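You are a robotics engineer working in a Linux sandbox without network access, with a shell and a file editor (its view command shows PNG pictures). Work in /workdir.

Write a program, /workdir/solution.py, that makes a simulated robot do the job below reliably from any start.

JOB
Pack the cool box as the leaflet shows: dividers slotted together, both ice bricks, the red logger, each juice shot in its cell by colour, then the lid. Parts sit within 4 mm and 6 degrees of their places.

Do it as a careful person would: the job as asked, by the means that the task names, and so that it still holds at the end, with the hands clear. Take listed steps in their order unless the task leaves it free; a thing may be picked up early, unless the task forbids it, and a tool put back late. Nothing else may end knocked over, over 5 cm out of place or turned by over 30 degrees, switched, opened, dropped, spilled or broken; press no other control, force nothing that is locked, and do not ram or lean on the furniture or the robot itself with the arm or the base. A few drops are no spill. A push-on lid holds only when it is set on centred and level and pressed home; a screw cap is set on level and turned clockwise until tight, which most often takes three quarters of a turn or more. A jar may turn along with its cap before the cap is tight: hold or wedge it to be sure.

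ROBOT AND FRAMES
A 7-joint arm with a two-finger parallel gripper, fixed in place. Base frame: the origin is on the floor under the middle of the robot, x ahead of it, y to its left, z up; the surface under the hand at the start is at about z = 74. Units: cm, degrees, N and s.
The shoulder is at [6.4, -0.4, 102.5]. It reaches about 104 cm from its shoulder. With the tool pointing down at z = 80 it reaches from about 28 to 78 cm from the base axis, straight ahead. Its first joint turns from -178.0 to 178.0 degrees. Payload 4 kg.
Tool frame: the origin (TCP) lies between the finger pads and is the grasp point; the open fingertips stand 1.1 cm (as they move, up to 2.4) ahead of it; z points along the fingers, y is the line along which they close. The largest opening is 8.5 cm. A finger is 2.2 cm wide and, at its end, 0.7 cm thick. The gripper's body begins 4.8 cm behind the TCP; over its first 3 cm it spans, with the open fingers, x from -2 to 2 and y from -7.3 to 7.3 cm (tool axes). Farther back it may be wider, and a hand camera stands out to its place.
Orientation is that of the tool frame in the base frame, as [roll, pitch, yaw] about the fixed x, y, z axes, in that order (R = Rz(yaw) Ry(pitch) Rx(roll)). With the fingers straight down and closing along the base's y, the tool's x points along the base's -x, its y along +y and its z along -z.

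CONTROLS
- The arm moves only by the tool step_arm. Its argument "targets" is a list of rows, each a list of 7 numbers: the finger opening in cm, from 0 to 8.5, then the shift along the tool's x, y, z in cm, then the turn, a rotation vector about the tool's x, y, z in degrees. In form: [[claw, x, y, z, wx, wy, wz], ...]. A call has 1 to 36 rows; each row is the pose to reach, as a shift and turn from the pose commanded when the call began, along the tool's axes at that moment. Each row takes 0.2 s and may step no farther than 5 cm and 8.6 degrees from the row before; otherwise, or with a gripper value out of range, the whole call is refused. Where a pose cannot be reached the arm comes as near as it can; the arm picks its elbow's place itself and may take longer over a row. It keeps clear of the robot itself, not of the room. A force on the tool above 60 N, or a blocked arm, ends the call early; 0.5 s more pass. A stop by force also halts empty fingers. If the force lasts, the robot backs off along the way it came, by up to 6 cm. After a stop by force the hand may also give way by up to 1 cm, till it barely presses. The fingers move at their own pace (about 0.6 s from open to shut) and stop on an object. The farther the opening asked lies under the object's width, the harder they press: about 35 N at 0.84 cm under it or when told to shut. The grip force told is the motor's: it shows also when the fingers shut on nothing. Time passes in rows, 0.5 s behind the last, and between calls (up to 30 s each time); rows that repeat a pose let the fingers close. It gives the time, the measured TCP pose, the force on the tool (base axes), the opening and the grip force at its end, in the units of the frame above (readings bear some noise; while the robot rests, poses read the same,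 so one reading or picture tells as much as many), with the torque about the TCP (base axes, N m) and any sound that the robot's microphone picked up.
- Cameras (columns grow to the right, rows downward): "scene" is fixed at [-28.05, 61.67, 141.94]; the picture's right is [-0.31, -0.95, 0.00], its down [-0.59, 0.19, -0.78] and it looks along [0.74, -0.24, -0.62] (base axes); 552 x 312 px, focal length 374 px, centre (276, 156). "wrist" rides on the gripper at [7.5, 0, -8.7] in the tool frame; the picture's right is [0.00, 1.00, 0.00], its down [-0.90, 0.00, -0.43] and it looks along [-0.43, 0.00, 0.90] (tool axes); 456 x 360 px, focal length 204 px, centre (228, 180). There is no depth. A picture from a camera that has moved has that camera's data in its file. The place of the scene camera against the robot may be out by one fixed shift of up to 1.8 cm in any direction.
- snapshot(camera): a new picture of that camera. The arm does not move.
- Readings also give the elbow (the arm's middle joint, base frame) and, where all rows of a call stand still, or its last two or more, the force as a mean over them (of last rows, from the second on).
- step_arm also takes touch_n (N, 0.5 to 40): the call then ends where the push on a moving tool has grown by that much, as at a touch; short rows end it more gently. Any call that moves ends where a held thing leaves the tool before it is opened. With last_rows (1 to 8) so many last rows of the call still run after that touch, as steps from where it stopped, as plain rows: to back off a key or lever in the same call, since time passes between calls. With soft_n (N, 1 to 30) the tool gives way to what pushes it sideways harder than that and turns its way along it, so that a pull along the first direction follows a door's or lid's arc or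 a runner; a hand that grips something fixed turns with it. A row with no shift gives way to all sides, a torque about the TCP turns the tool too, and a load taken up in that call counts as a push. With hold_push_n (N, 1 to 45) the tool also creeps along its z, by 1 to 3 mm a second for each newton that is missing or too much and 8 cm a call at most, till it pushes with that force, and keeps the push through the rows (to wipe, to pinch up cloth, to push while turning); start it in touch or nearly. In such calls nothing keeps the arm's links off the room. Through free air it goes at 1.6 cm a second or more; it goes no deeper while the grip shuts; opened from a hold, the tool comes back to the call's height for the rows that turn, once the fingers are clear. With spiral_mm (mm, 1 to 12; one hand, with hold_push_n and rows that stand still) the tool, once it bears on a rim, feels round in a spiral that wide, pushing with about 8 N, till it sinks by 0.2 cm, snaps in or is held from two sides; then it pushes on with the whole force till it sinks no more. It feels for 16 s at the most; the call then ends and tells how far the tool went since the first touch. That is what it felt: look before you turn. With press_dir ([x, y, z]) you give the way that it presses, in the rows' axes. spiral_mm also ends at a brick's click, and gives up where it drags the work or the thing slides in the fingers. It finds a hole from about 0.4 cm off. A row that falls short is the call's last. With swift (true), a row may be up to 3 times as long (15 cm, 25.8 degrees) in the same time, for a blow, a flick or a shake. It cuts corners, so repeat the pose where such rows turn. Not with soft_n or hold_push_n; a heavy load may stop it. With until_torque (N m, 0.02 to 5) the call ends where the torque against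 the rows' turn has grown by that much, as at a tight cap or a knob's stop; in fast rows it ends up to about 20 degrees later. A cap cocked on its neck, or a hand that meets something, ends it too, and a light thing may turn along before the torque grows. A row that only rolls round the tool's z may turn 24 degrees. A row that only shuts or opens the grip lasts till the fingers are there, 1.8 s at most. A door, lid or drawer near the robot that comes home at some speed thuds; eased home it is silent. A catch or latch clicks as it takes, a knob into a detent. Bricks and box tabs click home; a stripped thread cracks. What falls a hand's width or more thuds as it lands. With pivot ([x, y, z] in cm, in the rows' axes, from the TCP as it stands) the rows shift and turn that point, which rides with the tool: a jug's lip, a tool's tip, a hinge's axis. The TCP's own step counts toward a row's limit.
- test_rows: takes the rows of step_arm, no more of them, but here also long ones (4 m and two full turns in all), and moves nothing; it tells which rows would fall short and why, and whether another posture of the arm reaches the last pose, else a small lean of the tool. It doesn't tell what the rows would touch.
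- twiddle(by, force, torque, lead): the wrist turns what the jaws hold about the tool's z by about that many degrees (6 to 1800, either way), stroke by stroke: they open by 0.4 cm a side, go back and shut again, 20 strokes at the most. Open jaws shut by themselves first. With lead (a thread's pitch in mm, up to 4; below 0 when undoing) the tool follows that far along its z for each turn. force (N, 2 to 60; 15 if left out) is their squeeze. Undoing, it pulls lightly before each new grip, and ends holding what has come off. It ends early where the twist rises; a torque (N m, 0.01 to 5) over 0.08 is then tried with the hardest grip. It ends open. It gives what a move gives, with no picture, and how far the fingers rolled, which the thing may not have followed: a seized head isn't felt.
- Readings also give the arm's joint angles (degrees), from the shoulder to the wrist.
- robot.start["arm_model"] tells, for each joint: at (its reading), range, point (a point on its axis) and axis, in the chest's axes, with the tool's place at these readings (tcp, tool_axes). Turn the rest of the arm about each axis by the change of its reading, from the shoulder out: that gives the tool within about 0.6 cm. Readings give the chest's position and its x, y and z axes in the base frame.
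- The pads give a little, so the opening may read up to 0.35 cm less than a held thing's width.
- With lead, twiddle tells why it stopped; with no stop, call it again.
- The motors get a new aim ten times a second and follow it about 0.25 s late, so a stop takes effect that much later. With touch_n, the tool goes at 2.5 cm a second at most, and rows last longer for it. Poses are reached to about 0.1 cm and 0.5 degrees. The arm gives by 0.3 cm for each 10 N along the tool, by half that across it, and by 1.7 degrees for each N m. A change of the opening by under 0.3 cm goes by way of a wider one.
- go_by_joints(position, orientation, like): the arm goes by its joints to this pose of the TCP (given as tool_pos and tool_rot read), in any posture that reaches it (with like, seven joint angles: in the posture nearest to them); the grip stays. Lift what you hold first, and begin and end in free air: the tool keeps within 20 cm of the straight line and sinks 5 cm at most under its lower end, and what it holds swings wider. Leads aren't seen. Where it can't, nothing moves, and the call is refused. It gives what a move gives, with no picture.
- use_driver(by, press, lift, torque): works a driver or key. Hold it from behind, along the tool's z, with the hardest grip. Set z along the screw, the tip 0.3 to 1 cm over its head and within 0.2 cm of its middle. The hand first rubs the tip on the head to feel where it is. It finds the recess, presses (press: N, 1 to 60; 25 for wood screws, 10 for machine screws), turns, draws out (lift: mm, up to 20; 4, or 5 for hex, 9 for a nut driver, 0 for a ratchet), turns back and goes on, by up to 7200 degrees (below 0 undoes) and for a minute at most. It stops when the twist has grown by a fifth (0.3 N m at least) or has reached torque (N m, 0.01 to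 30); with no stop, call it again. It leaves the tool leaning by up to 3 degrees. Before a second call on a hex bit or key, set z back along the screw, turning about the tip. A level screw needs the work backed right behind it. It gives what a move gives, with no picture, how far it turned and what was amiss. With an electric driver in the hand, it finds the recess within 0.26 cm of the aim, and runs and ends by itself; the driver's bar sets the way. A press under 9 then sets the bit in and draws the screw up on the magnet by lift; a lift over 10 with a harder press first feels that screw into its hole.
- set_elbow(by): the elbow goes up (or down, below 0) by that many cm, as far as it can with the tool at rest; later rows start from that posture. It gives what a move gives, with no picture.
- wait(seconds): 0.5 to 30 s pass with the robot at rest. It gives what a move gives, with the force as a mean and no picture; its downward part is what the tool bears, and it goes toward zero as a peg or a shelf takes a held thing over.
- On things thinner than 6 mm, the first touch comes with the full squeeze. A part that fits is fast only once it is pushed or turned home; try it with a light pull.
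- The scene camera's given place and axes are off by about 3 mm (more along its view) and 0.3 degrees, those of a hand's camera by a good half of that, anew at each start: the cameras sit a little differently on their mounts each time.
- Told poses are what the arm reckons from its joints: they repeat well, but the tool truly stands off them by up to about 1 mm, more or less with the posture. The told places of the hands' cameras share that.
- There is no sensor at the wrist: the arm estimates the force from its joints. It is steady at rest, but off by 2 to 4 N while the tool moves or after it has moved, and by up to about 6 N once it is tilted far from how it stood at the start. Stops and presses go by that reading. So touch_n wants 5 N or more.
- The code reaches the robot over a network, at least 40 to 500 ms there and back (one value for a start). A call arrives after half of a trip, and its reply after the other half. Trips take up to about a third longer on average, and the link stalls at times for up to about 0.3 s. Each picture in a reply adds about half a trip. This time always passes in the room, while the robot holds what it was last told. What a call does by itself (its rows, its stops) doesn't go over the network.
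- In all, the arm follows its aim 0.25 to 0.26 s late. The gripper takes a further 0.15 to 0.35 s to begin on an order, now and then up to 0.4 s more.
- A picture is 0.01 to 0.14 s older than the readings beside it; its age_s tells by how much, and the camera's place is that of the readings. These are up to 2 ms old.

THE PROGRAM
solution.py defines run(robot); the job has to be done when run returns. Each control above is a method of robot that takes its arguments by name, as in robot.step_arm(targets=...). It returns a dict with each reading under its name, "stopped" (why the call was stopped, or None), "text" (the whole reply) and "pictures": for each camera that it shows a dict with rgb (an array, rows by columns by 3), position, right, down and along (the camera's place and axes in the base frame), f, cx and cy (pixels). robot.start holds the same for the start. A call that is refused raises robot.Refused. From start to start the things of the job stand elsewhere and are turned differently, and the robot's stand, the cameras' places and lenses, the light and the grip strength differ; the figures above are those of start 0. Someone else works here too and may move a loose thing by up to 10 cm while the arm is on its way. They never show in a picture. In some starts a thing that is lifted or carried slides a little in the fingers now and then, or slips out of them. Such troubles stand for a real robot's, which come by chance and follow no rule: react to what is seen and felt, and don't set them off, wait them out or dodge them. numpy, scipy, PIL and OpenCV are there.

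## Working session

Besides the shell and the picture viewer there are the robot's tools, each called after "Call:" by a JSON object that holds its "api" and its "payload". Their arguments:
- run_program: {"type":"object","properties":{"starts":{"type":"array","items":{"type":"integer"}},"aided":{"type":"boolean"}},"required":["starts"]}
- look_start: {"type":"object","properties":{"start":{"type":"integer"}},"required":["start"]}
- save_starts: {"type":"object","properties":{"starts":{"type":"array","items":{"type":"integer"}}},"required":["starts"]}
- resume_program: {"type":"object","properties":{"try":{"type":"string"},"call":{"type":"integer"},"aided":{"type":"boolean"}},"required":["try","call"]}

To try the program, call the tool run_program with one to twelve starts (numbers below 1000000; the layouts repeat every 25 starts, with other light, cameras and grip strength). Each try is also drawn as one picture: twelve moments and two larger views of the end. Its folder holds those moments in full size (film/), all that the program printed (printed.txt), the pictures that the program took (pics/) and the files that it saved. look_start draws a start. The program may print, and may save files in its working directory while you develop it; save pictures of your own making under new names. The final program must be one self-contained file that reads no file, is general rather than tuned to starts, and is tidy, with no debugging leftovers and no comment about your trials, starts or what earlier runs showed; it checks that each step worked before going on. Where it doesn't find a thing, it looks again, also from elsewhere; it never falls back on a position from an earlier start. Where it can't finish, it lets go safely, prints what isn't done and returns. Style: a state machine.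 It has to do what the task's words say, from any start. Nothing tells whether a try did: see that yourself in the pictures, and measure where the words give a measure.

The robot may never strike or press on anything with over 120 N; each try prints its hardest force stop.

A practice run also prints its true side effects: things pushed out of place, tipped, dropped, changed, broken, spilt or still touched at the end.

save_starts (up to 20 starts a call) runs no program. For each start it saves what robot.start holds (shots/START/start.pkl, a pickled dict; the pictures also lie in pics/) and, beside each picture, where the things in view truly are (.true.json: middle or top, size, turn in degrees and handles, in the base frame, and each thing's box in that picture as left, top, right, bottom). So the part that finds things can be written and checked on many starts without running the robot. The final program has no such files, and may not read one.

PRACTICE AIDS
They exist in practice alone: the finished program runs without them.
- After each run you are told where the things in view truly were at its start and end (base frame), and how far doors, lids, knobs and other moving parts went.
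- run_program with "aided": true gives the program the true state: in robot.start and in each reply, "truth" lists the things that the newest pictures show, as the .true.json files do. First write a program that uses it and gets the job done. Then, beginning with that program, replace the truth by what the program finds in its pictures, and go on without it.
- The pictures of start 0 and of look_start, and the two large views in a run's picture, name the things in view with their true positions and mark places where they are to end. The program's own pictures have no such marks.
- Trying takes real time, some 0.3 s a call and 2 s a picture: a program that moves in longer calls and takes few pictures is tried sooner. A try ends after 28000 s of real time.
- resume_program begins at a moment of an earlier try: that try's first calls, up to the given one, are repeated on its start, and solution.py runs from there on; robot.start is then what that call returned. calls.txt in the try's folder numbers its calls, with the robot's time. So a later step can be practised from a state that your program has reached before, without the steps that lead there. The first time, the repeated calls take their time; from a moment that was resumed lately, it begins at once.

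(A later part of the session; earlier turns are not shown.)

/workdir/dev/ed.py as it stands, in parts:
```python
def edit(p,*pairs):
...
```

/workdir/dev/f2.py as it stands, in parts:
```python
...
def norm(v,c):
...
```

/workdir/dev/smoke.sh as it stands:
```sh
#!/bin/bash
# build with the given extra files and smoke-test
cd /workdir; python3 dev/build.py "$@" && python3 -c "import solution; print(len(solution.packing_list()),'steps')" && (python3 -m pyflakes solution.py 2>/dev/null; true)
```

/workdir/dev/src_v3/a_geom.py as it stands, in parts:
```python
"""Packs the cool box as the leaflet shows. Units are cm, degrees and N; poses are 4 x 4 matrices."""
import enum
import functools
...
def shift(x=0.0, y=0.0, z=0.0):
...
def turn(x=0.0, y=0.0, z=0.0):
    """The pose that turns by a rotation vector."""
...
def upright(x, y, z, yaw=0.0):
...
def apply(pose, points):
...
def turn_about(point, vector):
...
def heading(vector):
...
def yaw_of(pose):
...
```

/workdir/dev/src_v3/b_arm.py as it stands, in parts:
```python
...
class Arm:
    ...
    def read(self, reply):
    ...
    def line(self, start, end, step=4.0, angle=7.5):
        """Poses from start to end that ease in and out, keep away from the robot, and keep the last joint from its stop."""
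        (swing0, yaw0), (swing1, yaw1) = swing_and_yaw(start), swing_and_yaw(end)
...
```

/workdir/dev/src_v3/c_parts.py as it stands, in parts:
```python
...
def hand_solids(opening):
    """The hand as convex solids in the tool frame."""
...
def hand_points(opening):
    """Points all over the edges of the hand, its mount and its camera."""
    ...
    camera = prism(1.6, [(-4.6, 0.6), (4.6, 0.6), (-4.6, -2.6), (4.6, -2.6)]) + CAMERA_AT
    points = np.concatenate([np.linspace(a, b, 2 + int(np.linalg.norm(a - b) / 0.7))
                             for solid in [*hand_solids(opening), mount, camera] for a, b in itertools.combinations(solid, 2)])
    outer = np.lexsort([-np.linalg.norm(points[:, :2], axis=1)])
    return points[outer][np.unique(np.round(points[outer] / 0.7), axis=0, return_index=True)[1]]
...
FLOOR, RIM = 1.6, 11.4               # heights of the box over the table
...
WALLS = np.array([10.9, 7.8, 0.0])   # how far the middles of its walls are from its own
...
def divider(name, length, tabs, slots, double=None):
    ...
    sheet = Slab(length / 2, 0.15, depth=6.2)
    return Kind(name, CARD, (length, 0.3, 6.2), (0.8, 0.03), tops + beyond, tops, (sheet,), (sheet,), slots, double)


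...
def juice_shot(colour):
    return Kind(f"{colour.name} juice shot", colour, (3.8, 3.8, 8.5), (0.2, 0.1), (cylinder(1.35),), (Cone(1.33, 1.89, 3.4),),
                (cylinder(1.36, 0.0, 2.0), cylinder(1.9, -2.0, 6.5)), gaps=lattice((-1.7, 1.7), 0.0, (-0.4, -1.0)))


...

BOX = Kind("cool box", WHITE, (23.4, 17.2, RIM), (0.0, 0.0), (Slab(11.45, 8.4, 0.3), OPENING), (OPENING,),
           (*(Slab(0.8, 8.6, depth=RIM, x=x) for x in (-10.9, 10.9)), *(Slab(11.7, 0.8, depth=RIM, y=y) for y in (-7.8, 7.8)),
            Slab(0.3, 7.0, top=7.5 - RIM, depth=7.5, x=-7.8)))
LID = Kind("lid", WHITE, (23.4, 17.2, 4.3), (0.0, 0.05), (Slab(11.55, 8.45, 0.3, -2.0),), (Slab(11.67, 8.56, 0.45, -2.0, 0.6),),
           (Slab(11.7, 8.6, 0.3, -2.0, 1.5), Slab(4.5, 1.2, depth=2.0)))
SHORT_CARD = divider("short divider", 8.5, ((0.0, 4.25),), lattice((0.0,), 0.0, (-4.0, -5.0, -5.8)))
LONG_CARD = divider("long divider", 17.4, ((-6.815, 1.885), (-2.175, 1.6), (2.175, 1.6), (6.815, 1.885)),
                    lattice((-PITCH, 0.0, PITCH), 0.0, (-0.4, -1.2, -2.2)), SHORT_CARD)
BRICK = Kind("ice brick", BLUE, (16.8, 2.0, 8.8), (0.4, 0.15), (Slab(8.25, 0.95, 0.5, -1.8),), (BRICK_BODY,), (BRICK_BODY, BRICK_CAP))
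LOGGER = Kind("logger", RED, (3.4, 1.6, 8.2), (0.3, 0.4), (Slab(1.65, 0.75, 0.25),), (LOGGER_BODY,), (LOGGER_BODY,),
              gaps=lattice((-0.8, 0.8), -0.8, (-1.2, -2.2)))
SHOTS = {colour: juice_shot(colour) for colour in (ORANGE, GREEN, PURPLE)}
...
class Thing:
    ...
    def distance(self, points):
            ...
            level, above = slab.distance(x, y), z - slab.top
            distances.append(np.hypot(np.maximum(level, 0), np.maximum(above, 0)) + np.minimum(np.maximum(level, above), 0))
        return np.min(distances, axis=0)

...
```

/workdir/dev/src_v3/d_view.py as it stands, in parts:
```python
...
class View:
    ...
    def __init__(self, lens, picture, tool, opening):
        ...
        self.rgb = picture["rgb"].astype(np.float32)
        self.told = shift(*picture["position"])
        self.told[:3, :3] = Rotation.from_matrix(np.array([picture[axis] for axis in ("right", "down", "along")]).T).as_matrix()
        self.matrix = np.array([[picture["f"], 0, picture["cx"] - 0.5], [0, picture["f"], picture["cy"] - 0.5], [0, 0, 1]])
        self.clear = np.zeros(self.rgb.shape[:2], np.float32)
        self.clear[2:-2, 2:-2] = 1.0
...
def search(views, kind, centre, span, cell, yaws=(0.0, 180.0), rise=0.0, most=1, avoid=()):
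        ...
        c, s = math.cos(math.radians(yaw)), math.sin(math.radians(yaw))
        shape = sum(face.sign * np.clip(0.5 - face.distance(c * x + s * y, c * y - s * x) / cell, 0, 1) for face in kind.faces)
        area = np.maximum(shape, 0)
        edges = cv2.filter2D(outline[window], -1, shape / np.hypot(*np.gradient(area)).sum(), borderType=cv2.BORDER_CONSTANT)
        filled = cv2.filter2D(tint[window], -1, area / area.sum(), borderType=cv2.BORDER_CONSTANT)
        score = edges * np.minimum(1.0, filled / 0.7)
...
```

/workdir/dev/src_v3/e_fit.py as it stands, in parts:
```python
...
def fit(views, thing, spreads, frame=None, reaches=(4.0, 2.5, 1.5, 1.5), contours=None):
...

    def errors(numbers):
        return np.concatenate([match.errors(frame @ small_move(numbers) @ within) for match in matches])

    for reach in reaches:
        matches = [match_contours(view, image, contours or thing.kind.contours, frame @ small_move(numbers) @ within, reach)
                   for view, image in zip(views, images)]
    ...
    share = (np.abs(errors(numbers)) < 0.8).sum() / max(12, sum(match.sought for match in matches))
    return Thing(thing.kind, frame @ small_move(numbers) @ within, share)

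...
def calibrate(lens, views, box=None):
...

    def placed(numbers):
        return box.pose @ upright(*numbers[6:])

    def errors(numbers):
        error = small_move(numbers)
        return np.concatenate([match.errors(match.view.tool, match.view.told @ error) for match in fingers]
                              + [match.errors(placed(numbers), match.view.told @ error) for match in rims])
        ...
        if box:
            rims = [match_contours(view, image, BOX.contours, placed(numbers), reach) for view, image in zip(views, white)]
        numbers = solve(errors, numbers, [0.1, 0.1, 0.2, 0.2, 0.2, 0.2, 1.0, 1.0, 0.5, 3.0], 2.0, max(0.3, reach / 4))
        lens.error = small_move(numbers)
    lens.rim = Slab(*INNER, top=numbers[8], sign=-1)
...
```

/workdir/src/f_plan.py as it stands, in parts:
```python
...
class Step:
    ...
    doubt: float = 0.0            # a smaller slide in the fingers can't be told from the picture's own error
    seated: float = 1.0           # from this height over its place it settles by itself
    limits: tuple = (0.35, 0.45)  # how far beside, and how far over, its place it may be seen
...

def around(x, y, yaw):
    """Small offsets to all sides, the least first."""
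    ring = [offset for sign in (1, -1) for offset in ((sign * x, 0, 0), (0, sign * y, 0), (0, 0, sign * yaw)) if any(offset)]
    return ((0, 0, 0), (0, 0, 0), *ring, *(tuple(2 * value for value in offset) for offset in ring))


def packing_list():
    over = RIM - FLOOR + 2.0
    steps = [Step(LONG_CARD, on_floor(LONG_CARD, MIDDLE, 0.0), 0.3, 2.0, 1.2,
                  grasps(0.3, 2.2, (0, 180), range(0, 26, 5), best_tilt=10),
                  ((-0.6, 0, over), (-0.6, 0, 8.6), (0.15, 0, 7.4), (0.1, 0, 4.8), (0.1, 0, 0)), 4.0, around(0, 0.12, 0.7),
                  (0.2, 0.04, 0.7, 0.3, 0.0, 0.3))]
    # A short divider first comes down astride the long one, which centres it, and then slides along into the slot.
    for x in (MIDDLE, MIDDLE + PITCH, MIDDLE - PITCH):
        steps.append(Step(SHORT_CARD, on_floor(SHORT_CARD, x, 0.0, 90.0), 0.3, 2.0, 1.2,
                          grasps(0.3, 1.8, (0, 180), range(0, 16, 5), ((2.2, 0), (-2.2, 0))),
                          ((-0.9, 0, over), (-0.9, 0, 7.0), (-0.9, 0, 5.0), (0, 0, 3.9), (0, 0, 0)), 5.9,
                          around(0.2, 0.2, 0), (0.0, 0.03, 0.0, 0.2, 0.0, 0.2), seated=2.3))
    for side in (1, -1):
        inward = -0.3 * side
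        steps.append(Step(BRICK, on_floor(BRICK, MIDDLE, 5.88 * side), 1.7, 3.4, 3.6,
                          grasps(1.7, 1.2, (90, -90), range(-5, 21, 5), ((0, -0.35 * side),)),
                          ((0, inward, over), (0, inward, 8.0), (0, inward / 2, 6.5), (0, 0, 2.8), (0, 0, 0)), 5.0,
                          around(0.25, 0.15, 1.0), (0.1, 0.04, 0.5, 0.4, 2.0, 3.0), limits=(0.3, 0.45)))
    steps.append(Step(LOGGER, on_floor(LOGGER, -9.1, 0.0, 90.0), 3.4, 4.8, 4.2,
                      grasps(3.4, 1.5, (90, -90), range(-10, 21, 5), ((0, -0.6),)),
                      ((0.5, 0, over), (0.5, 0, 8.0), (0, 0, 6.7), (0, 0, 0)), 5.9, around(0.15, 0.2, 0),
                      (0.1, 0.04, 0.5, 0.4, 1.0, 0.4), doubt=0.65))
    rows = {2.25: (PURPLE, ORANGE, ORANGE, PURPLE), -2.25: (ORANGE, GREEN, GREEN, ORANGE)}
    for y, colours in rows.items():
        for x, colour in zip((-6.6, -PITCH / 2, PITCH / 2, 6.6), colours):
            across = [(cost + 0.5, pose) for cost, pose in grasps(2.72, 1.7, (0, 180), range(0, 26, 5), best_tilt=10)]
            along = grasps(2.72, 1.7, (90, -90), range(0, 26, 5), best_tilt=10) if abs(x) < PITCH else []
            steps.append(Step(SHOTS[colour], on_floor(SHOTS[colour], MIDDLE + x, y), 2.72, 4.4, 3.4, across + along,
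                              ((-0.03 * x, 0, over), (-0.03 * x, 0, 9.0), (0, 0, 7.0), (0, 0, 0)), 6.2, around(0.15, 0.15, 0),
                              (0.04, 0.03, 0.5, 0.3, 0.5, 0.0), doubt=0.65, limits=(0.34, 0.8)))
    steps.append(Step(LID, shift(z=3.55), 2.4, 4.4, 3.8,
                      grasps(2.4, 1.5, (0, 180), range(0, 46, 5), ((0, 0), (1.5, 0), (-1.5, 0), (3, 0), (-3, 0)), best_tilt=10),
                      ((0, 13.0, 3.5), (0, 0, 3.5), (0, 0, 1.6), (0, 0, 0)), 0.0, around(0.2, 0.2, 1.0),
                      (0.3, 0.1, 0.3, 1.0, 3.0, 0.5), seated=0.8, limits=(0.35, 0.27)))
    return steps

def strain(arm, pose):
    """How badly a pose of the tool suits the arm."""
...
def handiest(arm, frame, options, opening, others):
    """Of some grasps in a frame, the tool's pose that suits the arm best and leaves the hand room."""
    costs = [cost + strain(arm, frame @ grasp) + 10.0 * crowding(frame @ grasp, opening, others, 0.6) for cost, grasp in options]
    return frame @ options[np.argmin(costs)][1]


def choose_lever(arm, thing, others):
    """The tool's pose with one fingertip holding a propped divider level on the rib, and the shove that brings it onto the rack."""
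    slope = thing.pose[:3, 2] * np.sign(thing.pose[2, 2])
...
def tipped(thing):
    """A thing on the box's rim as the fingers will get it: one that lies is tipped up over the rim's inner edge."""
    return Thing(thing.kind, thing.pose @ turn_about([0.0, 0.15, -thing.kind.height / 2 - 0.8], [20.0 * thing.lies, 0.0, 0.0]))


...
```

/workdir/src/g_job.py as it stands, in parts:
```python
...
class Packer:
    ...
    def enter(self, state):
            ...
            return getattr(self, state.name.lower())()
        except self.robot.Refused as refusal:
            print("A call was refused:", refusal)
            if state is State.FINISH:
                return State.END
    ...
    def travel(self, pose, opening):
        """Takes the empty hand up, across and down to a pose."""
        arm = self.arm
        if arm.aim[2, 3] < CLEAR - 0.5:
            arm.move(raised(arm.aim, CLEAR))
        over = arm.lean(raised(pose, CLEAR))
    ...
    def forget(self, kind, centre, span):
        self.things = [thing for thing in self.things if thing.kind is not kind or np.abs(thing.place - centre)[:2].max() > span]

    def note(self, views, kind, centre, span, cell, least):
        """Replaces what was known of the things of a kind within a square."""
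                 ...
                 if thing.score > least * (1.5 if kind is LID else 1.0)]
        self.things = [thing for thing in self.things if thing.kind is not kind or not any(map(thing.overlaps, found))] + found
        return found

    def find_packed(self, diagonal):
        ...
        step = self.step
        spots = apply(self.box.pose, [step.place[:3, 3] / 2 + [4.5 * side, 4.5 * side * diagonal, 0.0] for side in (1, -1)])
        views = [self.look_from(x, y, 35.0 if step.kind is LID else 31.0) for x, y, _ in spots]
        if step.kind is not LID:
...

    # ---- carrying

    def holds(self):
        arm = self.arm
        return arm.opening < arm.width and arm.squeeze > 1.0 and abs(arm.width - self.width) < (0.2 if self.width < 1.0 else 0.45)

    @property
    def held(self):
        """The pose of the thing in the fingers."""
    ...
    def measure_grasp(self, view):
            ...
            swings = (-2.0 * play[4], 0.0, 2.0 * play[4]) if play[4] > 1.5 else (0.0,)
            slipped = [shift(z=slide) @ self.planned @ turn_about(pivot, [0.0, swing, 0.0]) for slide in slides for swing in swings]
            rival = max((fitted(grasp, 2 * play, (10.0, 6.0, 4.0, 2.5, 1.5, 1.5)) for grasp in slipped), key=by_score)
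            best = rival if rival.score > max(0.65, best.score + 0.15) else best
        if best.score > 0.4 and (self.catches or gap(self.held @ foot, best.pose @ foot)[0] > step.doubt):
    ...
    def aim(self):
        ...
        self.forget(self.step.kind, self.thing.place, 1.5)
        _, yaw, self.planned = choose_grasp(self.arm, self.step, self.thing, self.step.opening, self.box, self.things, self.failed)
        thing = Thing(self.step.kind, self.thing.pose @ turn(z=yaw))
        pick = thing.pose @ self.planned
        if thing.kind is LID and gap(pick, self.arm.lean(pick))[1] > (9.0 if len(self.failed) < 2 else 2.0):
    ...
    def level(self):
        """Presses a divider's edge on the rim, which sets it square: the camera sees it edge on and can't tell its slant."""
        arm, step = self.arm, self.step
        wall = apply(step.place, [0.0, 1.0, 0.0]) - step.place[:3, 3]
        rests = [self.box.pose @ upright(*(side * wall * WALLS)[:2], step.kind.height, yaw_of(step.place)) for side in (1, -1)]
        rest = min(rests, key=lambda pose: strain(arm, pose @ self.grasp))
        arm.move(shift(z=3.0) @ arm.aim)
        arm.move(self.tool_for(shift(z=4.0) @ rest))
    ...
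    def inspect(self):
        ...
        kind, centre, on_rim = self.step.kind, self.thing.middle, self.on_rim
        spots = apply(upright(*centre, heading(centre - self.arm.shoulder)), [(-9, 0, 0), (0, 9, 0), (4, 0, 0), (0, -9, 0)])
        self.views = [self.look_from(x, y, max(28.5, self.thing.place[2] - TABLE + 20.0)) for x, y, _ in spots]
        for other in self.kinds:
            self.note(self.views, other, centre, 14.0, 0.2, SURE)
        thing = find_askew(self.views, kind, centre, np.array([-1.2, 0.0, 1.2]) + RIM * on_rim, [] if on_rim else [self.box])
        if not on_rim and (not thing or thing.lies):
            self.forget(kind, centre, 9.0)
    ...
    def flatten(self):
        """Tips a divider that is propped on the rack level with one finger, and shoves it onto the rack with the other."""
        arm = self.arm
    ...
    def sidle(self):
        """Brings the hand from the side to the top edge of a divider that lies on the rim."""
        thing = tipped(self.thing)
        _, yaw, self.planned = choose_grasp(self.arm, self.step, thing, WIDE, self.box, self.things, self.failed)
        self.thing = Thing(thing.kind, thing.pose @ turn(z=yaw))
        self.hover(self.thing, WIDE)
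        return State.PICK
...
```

```bash
cd /workdir; cp solution.py dev/before_tidy.py; python3 - <<'E'
import sys; sys.path.insert(0,'dev')
from ed import edit
edit('src/a_geom.py','''"""Packs the cool box as the leaflet shows. Units are cm, degrees and N; poses are 4 x 4 matrices."""
''','''"""Packs the cool box as the leaflet shows: dividers, ice bricks, logger, juice shots and lid.

All is found with the wrist camera, by fitting the things' outlines to its pictures. After a SURVEY, each part goes through
CHOOSE, LOCATE, AIM, PICK, CARRY, ALIGN, INSERT, RELEASE and CHECK, and the lid through PRESS as well. The other states
deal with what is out of reach, catches, sits badly, or has slipped and fallen over.

Units are cm, degrees and N; poses are 4 x 4 matrices.
"""
''')
edit('src/b_arm.py','''"""Poses from start to end that ease in and out, keep away from the robot, and keep the last joint from its stop."""''',
'''"""Poses from start to end that ease in and out, skirt the robot, and keep the last joint from its stop."""''')
edit('src/c_parts.py','''    points = np.concatenate([np.linspace(a, b, 2 + int(np.linalg.norm(a - b) / 0.7))
                             for solid in [*hand_solids(opening), mount, camera] for a, b in itertools.combinations(solid, 2)])
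''','''    edges = [edge for solid in [*hand_solids(opening), mount, camera] for edge in itertools.combinations(solid, 2)]
    points = np.concatenate([np.linspace(a, b, 2 + int(np.linalg.norm(a - b) / 0.7)) for a, b in edges])
''','''    return Kind(name, CARD, (length, 0.3, 6.2), (0.8, 0.03), tops + beyond, tops, (sheet,), (sheet,), slots, double)
''','''    return Kind(name, CARD, size=(length, 0.3, 6.2), foot=(0.8, 0.03),
                faces=tops + beyond, contours=tops, solids=(sheet,), held=(sheet,), gaps=slots, double=double)
''','''    return Kind(f"{colour.name} juice shot", colour, (3.8, 3.8, 8.5), (0.2, 0.1), (cylinder(1.35),), (Cone(1.33, 1.89, 3.4),),
                (cylinder(1.36, 0.0, 2.0), cylinder(1.9, -2.0, 6.5)), gaps=lattice((-1.7, 1.7), 0.0, (-0.4, -1.0)))
''','''    return Kind(f"{colour.name} juice shot", colour, size=(3.8, 3.8, 8.5), foot=(0.2, 0.1),
                faces=(cylinder(1.35),), contours=(Cone(1.33, 1.89, 3.4),),
                solids=(cylinder(1.36, 0.0, 2.0), cylinder(1.9, -2.0, 6.5)),
                gaps=lattice((-1.7, 1.7), 0.0, (-0.4, -1.0)))
''','''BOX = Kind("cool box", WHITE, (23.4, 17.2, RIM), (0.0, 0.0), (Slab(11.45, 8.4, 0.3), OPENING), (OPENING,),
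           (*(Slab(0.8, 8.6, depth=RIM, x=x) for x in (-10.9, 10.9)), *(Slab(11.7, 0.8, depth=RIM, y=y) for y in (-7.8, 7.8)),
            Slab(0.3, 7.0, top=7.5 - RIM, depth=7.5, x=-7.8)))
LID = Kind("lid", WHITE, (23.4, 17.2, 4.3), (0.0, 0.05), (Slab(11.55, 8.45, 0.3, -2.0),), (Slab(11.67, 8.56, 0.45, -2.0, 0.6),),
           (Slab(11.7, 8.6, 0.3, -2.0, 1.5), Slab(4.5, 1.2, depth=2.0)))
''','''BOX = Kind("cool box", WHITE, size=(23.4, 17.2, RIM), foot=(0.0, 0.0),
           faces=(Slab(11.45, 8.4, 0.3), OPENING), contours=(OPENING,),
           solids=(*(Slab(0.8, 8.6, depth=RIM, x=x) for x in (-10.9, 10.9)),
                   *(Slab(11.7, 0.8, depth=RIM, y=y) for y in (-7.8, 7.8)),
                   Slab(0.3, 7.0, top=7.5 - RIM, depth=7.5, x=-7.8)))
LID = Kind("lid", WHITE, size=(23.4, 17.2, 4.3), foot=(0.0, 0.05),
           faces=(Slab(11.55, 8.45, 0.3, -2.0),), contours=(Slab(11.67, 8.56, 0.45, -2.0, 0.6),),
           solids=(Slab(11.7, 8.6, 0.3, -2.0, 1.5), Slab(4.5, 1.2, depth=2.0)))
''','''BRICK = Kind("ice brick", BLUE, (16.8, 2.0, 8.8), (0.4, 0.15), (Slab(8.25, 0.95, 0.5, -1.8),), (BRICK_BODY,), (BRICK_BODY, BRICK_CAP))
LOGGER = Kind("logger", RED, (3.4, 1.6, 8.2), (0.3, 0.4), (Slab(1.65, 0.75, 0.25),), (LOGGER_BODY,), (LOGGER_BODY,),
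''','''BRICK = Kind("ice brick", BLUE, size=(16.8, 2.0, 8.8), foot=(0.4, 0.15),
             faces=(Slab(8.25, 0.95, 0.5, -1.8),), contours=(BRICK_BODY,), solids=(BRICK_BODY, BRICK_CAP))
LOGGER = Kind("logger", RED, size=(3.4, 1.6, 8.2), foot=(0.3, 0.4),
              faces=(Slab(1.65, 0.75, 0.25),), contours=(LOGGER_BODY,), solids=(LOGGER_BODY,),
''','''            distances.append(np.hypot(np.maximum(level, 0), np.maximum(above, 0)) + np.minimum(np.maximum(level, above), 0))
''','''            outside = np.hypot(np.maximum(level, 0), np.maximum(above, 0))
            distances.append(outside + np.minimum(np.maximum(level, above), 0))
''')
edit('src/d_view.py','''        self.told = shift(*picture["position"])
        self.told[:3, :3] = Rotation.from_matrix(np.array([picture[axis] for axis in ("right", "down", "along")]).T).as_matrix()
        self.matrix = np.array([[picture["f"], 0, picture["cx"] - 0.5], [0, picture["f"], picture["cy"] - 0.5], [0, 0, 1]])
''','''        axes = np.array([picture["right"], picture["down"], picture["along"]]).T
        self.told = shift(*picture["position"])
        self.told[:3, :3] = Rotation.from_matrix(axes).as_matrix()
        focal = picture["f"]
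        self.matrix = np.array([[focal, 0, picture["cx"] - 0.5], [0, focal, picture["cy"] - 0.5], [0, 0, 1]])
''','''        shape = sum(face.sign * np.clip(0.5 - face.distance(c * x + s * y, c * y - s * x) / cell, 0, 1) for face in kind.faces)
        area = np.maximum(shape, 0)
        edges = cv2.filter2D(outline[window], -1, shape / np.hypot(*np.gradient(area)).sum(), borderType=cv2.BORDER_CONSTANT)
''','''        along, across = c * x + s * y, c * y - s * x
        shape = sum(face.sign * np.clip(0.5 - face.distance(along, across) / cell, 0, 1) for face in kind.faces)
        area = np.maximum(shape, 0)
        girth = np.hypot(*np.gradient(area)).sum()
        edges = cv2.filter2D(outline[window], -1, shape / girth, borderType=cv2.BORDER_CONSTANT)
''')
edit('src/e_fit.py','''    def errors(numbers):
        return np.concatenate([match.errors(frame @ small_move(numbers) @ within) for match in matches])
''','''    def placed(numbers):
        return frame @ small_move(numbers) @ within

    def errors(numbers):
        return np.concatenate([match.errors(placed(numbers)) for match in matches])
''','''contours or thing.kind.contours, frame @ small_move(numbers) @ within, reach)''','''contours or thing.kind.contours, placed(numbers), reach)''',
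'''    return Thing(thing.kind, frame @ small_move(numbers) @ within, share)''','''    return Thing(thing.kind, placed(numbers), share)''',
'''            rims = [match_contours(view, image, BOX.contours, placed(numbers), reach) for view, image in zip(views, white)]
''','''            rims = [match_contours(view, image, BOX.contours, placed(numbers), reach)
                    for view, image in zip(views, white)]
''')
s=open('src/f_plan.py').read()
a=s.index('def around('); b=s.index('def strain(')
s=s[:a]+'''def around(x, y, yaw):
    """Small offsets to all sides, the least first."""
    ring = [sign * offset for sign in (1, -1) for offset in np.diag([x, y, yaw]) if offset.any()]
    return ((0, 0, 0), (0, 0, 0), *ring, *(2 * offset for offset in ring))


OVER = RIM - FLOOR + 2.0   # a route begins this high over the thing's place


def long_divider_step():
    return Step(LONG_CARD, on_floor(LONG_CARD, MIDDLE, 0.0), width=0.3, opening=2.0, loose=1.2,
                grasps=grasps(0.3, 2.2, (0, 180), range(0, 26, 5), best_tilt=10),
                route=((-0.6, 0, OVER), (-0.6, 0, 8.6), (0.15, 0, 7.4), (0.1, 0, 4.8), (0.1, 0, 0)), gate=4.0,
                nudges=around(0, 0.12, 0.7), play=(0.2, 0.04, 0.7, 0.3, 0.0, 0.3))


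def short_divider_step(x):
    """It first comes down astride the long divider, which centres it, and then slides along into the slot."""
    return Step(SHORT_CARD, on_floor(SHORT_CARD, MIDDLE + x, 0.0, 90.0), width=0.3, opening=2.0, loose=1.2,
                grasps=grasps(0.3, 1.8, (0, 180), range(0, 16, 5), ((2.2, 0), (-2.2, 0))),
                route=((-0.9, 0, OVER), (-0.9, 0, 7.0), (-0.9, 0, 5.0), (0, 0, 3.9), (0, 0, 0)), gate=5.9,
                nudges=around(0.2, 0.2, 0), play=(0.0, 0.03, 0.0, 0.2, 0.0, 0.2), seated=2.3)


def brick_step(side):
    inward = -0.3 * side
    return Step(BRICK, on_floor(BRICK, MIDDLE, 5.88 * side), width=1.7, opening=3.4, loose=3.6,
                grasps=grasps(1.7, 1.2, (90, -90), range(-5, 21, 5), ((0, -0.35 * side),)),
                route=((0, inward, OVER), (0, inward, 8.0), (0, inward / 2, 6.5), (0, 0, 2.8), (0, 0, 0)), gate=5.0,
                nudges=around(0.25, 0.15, 1.0), play=(0.1, 0.04, 0.5, 0.4, 2.0, 3.0), limits=(0.3, 0.45))


def logger_step():
    return Step(LOGGER, on_floor(LOGGER, -9.1, 0.0, 90.0), width=3.4, opening=4.8, loose=4.2,
                grasps=grasps(3.4, 1.5, (90, -90), range(-10, 21, 5), ((0, -0.6),)),
                route=((0.5, 0, OVER), (0.5, 0, 8.0), (0, 0, 6.7), (0, 0, 0)), gate=5.9,
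                nudges=around(0.15, 0.2, 0), play=(0.1, 0.04, 0.5, 0.4, 1.0, 0.4), doubt=0.65)


def shot_step(colour, x, y):
    across = [(cost + 0.5, pose) for cost, pose in grasps(2.72, 1.7, (0, 180), range(0, 26, 5), best_tilt=10)]
    along = grasps(2.72, 1.7, (90, -90), range(0, 26, 5), best_tilt=10) if abs(x) < PITCH else []
    return Step(SHOTS[colour], on_floor(SHOTS[colour], MIDDLE + x, y), width=2.72, opening=4.4, loose=3.4,
                grasps=across + along,
                route=((-0.03 * x, 0, OVER), (-0.03 * x, 0, 9.0), (0, 0, 7.0), (0, 0, 0)), gate=6.2,
                nudges=around(0.15, 0.15, 0), play=(0.04, 0.03, 0.5, 0.3, 0.5, 0.0), doubt=0.65, limits=(0.34, 0.8))


def lid_step():
    along_handle = [(x, 0) for x in (0, 1.5, -1.5, 3, -3)]
    return Step(LID, shift(z=3.55), width=2.4, opening=4.4, loose=3.8,
                grasps=grasps(2.4, 1.5, (0, 180), range(0, 46, 5), along_handle, best_tilt=10),
                route=((0, 13.0, 3.5), (0, 0, 3.5), (0, 0, 1.6), (0, 0, 0)), gate=0.0,
                nudges=around(0.2, 0.2, 1.0), play=(0.3, 0.1, 0.3, 1.0, 3.0, 0.5), seated=0.8, limits=(0.35, 0.27))


def packing_list():
    """The steps in the leaflet's order. The logger's pocket lies at -x."""
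    rows = {2.25: (PURPLE, ORANGE, ORANGE, PURPLE), -2.25: (ORANGE, GREEN, GREEN, ORANGE)}
    columns = -6.6, -PITCH / 2, PITCH / 2, 6.6
    return [long_divider_step(), *map(short_divider_step, (0.0, PITCH, -PITCH)),
            brick_step(1), brick_step(-1), logger_step(),
            *(shot_step(colour, x, y) for y, colours in rows.items() for x, colour in zip(columns, colours)),
            lid_step()]


# ------------------------------------------------------------------ choosing grasps

'''+s[b:]
open('src/f_plan.py','w').write(s)
edit('src/f_plan.py','''    costs = [cost + strain(arm, frame @ grasp) + 10.0 * crowding(frame @ grasp, opening, others, 0.6) for cost, grasp in options]
''','''    costs = [cost + strain(arm, frame @ grasp) + 10.0 * crowding(frame @ grasp, opening, others, 0.6)
             for cost, grasp in options]
''','''"""The tool's pose with one fingertip holding a propped divider level on the rib, and the shove that brings it onto the rack."""''',
'''"""The tool's pose with one fingertip holding a propped divider level, and the shove that brings it onto the rack."""''',
'''    return Thing(thing.kind, thing.pose @ turn_about([0.0, 0.15, -thing.kind.height / 2 - 0.8], [20.0 * thing.lies, 0.0, 0.0]))
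''','''    edge = [0.0, 0.15, -thing.kind.height / 2 - 0.8]
    return Thing(thing.kind, thing.pose @ turn_about(edge, [20.0 * thing.lies, 0.0, 0.0]))
''','''    seated: float = 1.0           # from this height over its place it settles by itself''','''    seated: float = 1.0           # from this height over its place it settles by itself, or under a push''')
edit('src/g_job.py','''        self.things = [thing for thing in self.things if thing.kind is not kind or np.abs(thing.place - centre)[:2].max() > span]
''','''        self.things = [thing for thing in self.things
                       if thing.kind is not kind or np.abs(thing.place - centre)[:2].max() > span]
''','''        self.things = [thing for thing in self.things if thing.kind is not kind or not any(map(thing.overlaps, found))] + found
''','''        kept = [thing for thing in self.things if thing.kind is not kind or not any(map(thing.overlaps, found))]
        self.things = kept + found
''','''        spots = apply(self.box.pose, [step.place[:3, 3] / 2 + [4.5 * side, 4.5 * side * diagonal, 0.0] for side in (1, -1)])
''','''        spots = apply(self.box.pose, step.place[:3, 3] / 2 + np.outer([4.5, -4.5], [1.0, diagonal, 0.0]))
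''','''        arm = self.arm
        return arm.opening < arm.width and arm.squeeze > 1.0 and abs(arm.width - self.width) < (0.2 if self.width < 1.0 else 0.45)
''','''        arm, leeway = self.arm, 0.2 if self.width < 1.0 else 0.45
        return arm.opening < arm.width and arm.squeeze > 1.0 and abs(arm.width - self.width) < leeway
''','''            slipped = [shift(z=slide) @ self.planned @ turn_about(pivot, [0.0, swing, 0.0]) for slide in slides for swing in swings]
''','''            slipped = [shift(z=slide) @ self.planned @ turn_about(pivot, [0.0, swing, 0.0])
                       for slide in slides for swing in swings]
''','''        _, yaw, self.planned = choose_grasp(self.arm, self.step, self.thing, self.step.opening, self.box, self.things, self.failed)
        thing = Thing(self.step.kind, self.thing.pose @ turn(z=yaw))
''','''        thing = self.plan_grasp(self.thing, self.step.opening)
''','''        thing = tipped(self.thing)
        _, yaw, self.planned = choose_grasp(self.arm, self.step, thing, WIDE, self.box, self.things, self.failed)
        self.thing = Thing(thing.kind, thing.pose @ turn(z=yaw))
''','''        self.thing = self.plan_grasp(tipped(self.thing), WIDE)
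''','''    # ---- carrying

''','''    # ---- carrying

    def plan_grasp(self, thing, opening):
        """Chooses how to take a thing. Returns the thing with its frame turned to suit that grasp."""
        _, yaw, self.planned = choose_grasp(self.arm, self.step, thing, opening, self.box, self.things, self.failed)
        return Thing(thing.kind, thing.pose @ turn(z=yaw))

''','''"""Presses a divider's edge on the rim, which sets it square: the camera sees it edge on and can't tell its slant."""''',
'''"""Presses a divider's edge on the rim to set it square: the camera sees it edge on and can't tell its slant."""''',
'''        rests = [self.box.pose @ upright(*(side * wall * WALLS)[:2], step.kind.height, yaw_of(step.place)) for side in (1, -1)]
''','''        rests = [self.box.pose @ upright(*(side * wall * WALLS)[:2], step.kind.height, yaw_of(step.place))
                 for side in (1, -1)]
''','''        spots = apply(upright(*centre, heading(centre - self.arm.shoulder)), [(-9, 0, 0), (0, 9, 0), (4, 0, 0), (0, -9, 0)])
''','''        frame = upright(*centre, heading(centre - self.arm.shoulder))
        spots = apply(frame, [(-9, 0, 0), (0, 9, 0), (4, 0, 0), (0, -9, 0)])
''','''        thing = find_askew(self.views, kind, centre, np.array([-1.2, 0.0, 1.2]) + RIM * on_rim, [] if on_rim else [self.box])
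''','''        rises = np.array([-1.2, 0.0, 1.2]) + RIM * on_rim
        thing = find_askew(self.views, kind, centre, rises, [] if on_rim else [self.box])
''','''"""Tips a divider that is propped on the rack level with one finger, and shoves it onto the rack with the other."""''',
'''"""Tips a divider that is propped on the rack level with one finger, and shoves it on top with the other."""''',
'''        except self.robot.Refused as refusal:
            print("A call was refused:", refusal)
''','''        except (self.robot.Refused, ValueError, cv2.error) as trouble:
            print(f"{state.name} was broken off: {trouble}")
''')
E
dev/smoke.sh; awk 'length>122{print FILENAME":"FNR": "$0}' src/*.py; python3 - <<'E'
import sys,numpy as np,dataclasses as D
sys.path.insert(0,'dev'); import before_tidy as A, solution as B
def same(a,b):
    if D.is_dataclass(a): return all(same(getattr(a,f.name),getattr(b,f.name)) for f in D.fields(a))
    if a is None or isinstance(a,str): return a==b
    if isinstance(a,(list,tuple,np.ndarray)): return len(a)==len(b) and all(same(x,y) for x,y in zip(a,b))
    return abs(a-b)<1e-12
print(same(A.packing_list(),B.packing_list()),same(A.BOX,B.BOX),same(A.hand_points(4.4),B.hand_points(4.4)))
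E
dev/smoke.sh log.py
```

```text
16 steps
src/a_geom.py:3: All is found with the wrist camera, by fitting the things' outlines to its pictures. After a SURVEY, each part goes through
True True True
16 steps
```

```bash
cd /workdir; python3 - <<'E'
import sys; sys.path.insert(0,'dev')
from ed import edit
edit('src/a_geom.py','''All is found with the wrist camera, by fitting the things' outlines to its pictures. After a SURVEY, each part goes through
CHOOSE, LOCATE, AIM, PICK, CARRY, ALIGN, INSERT, RELEASE and CHECK, and the lid through PRESS as well. The other states
deal with what is out of reach, catches, sits badly, or has slipped and fallen over.
''','''All is found with the wrist camera, by fitting the things' outlines to its pictures. After a SURVEY, each part goes
through CHOOSE, LOCATE, AIM, PICK, CARRY, ALIGN, INSERT, RELEASE and CHECK, and the lid through PRESS as well. The
other states deal with what is out of reach, catches, sits badly, or has slipped and fallen over.
''')
E
dev/smoke.sh log.py
```

```text
16 steps
```

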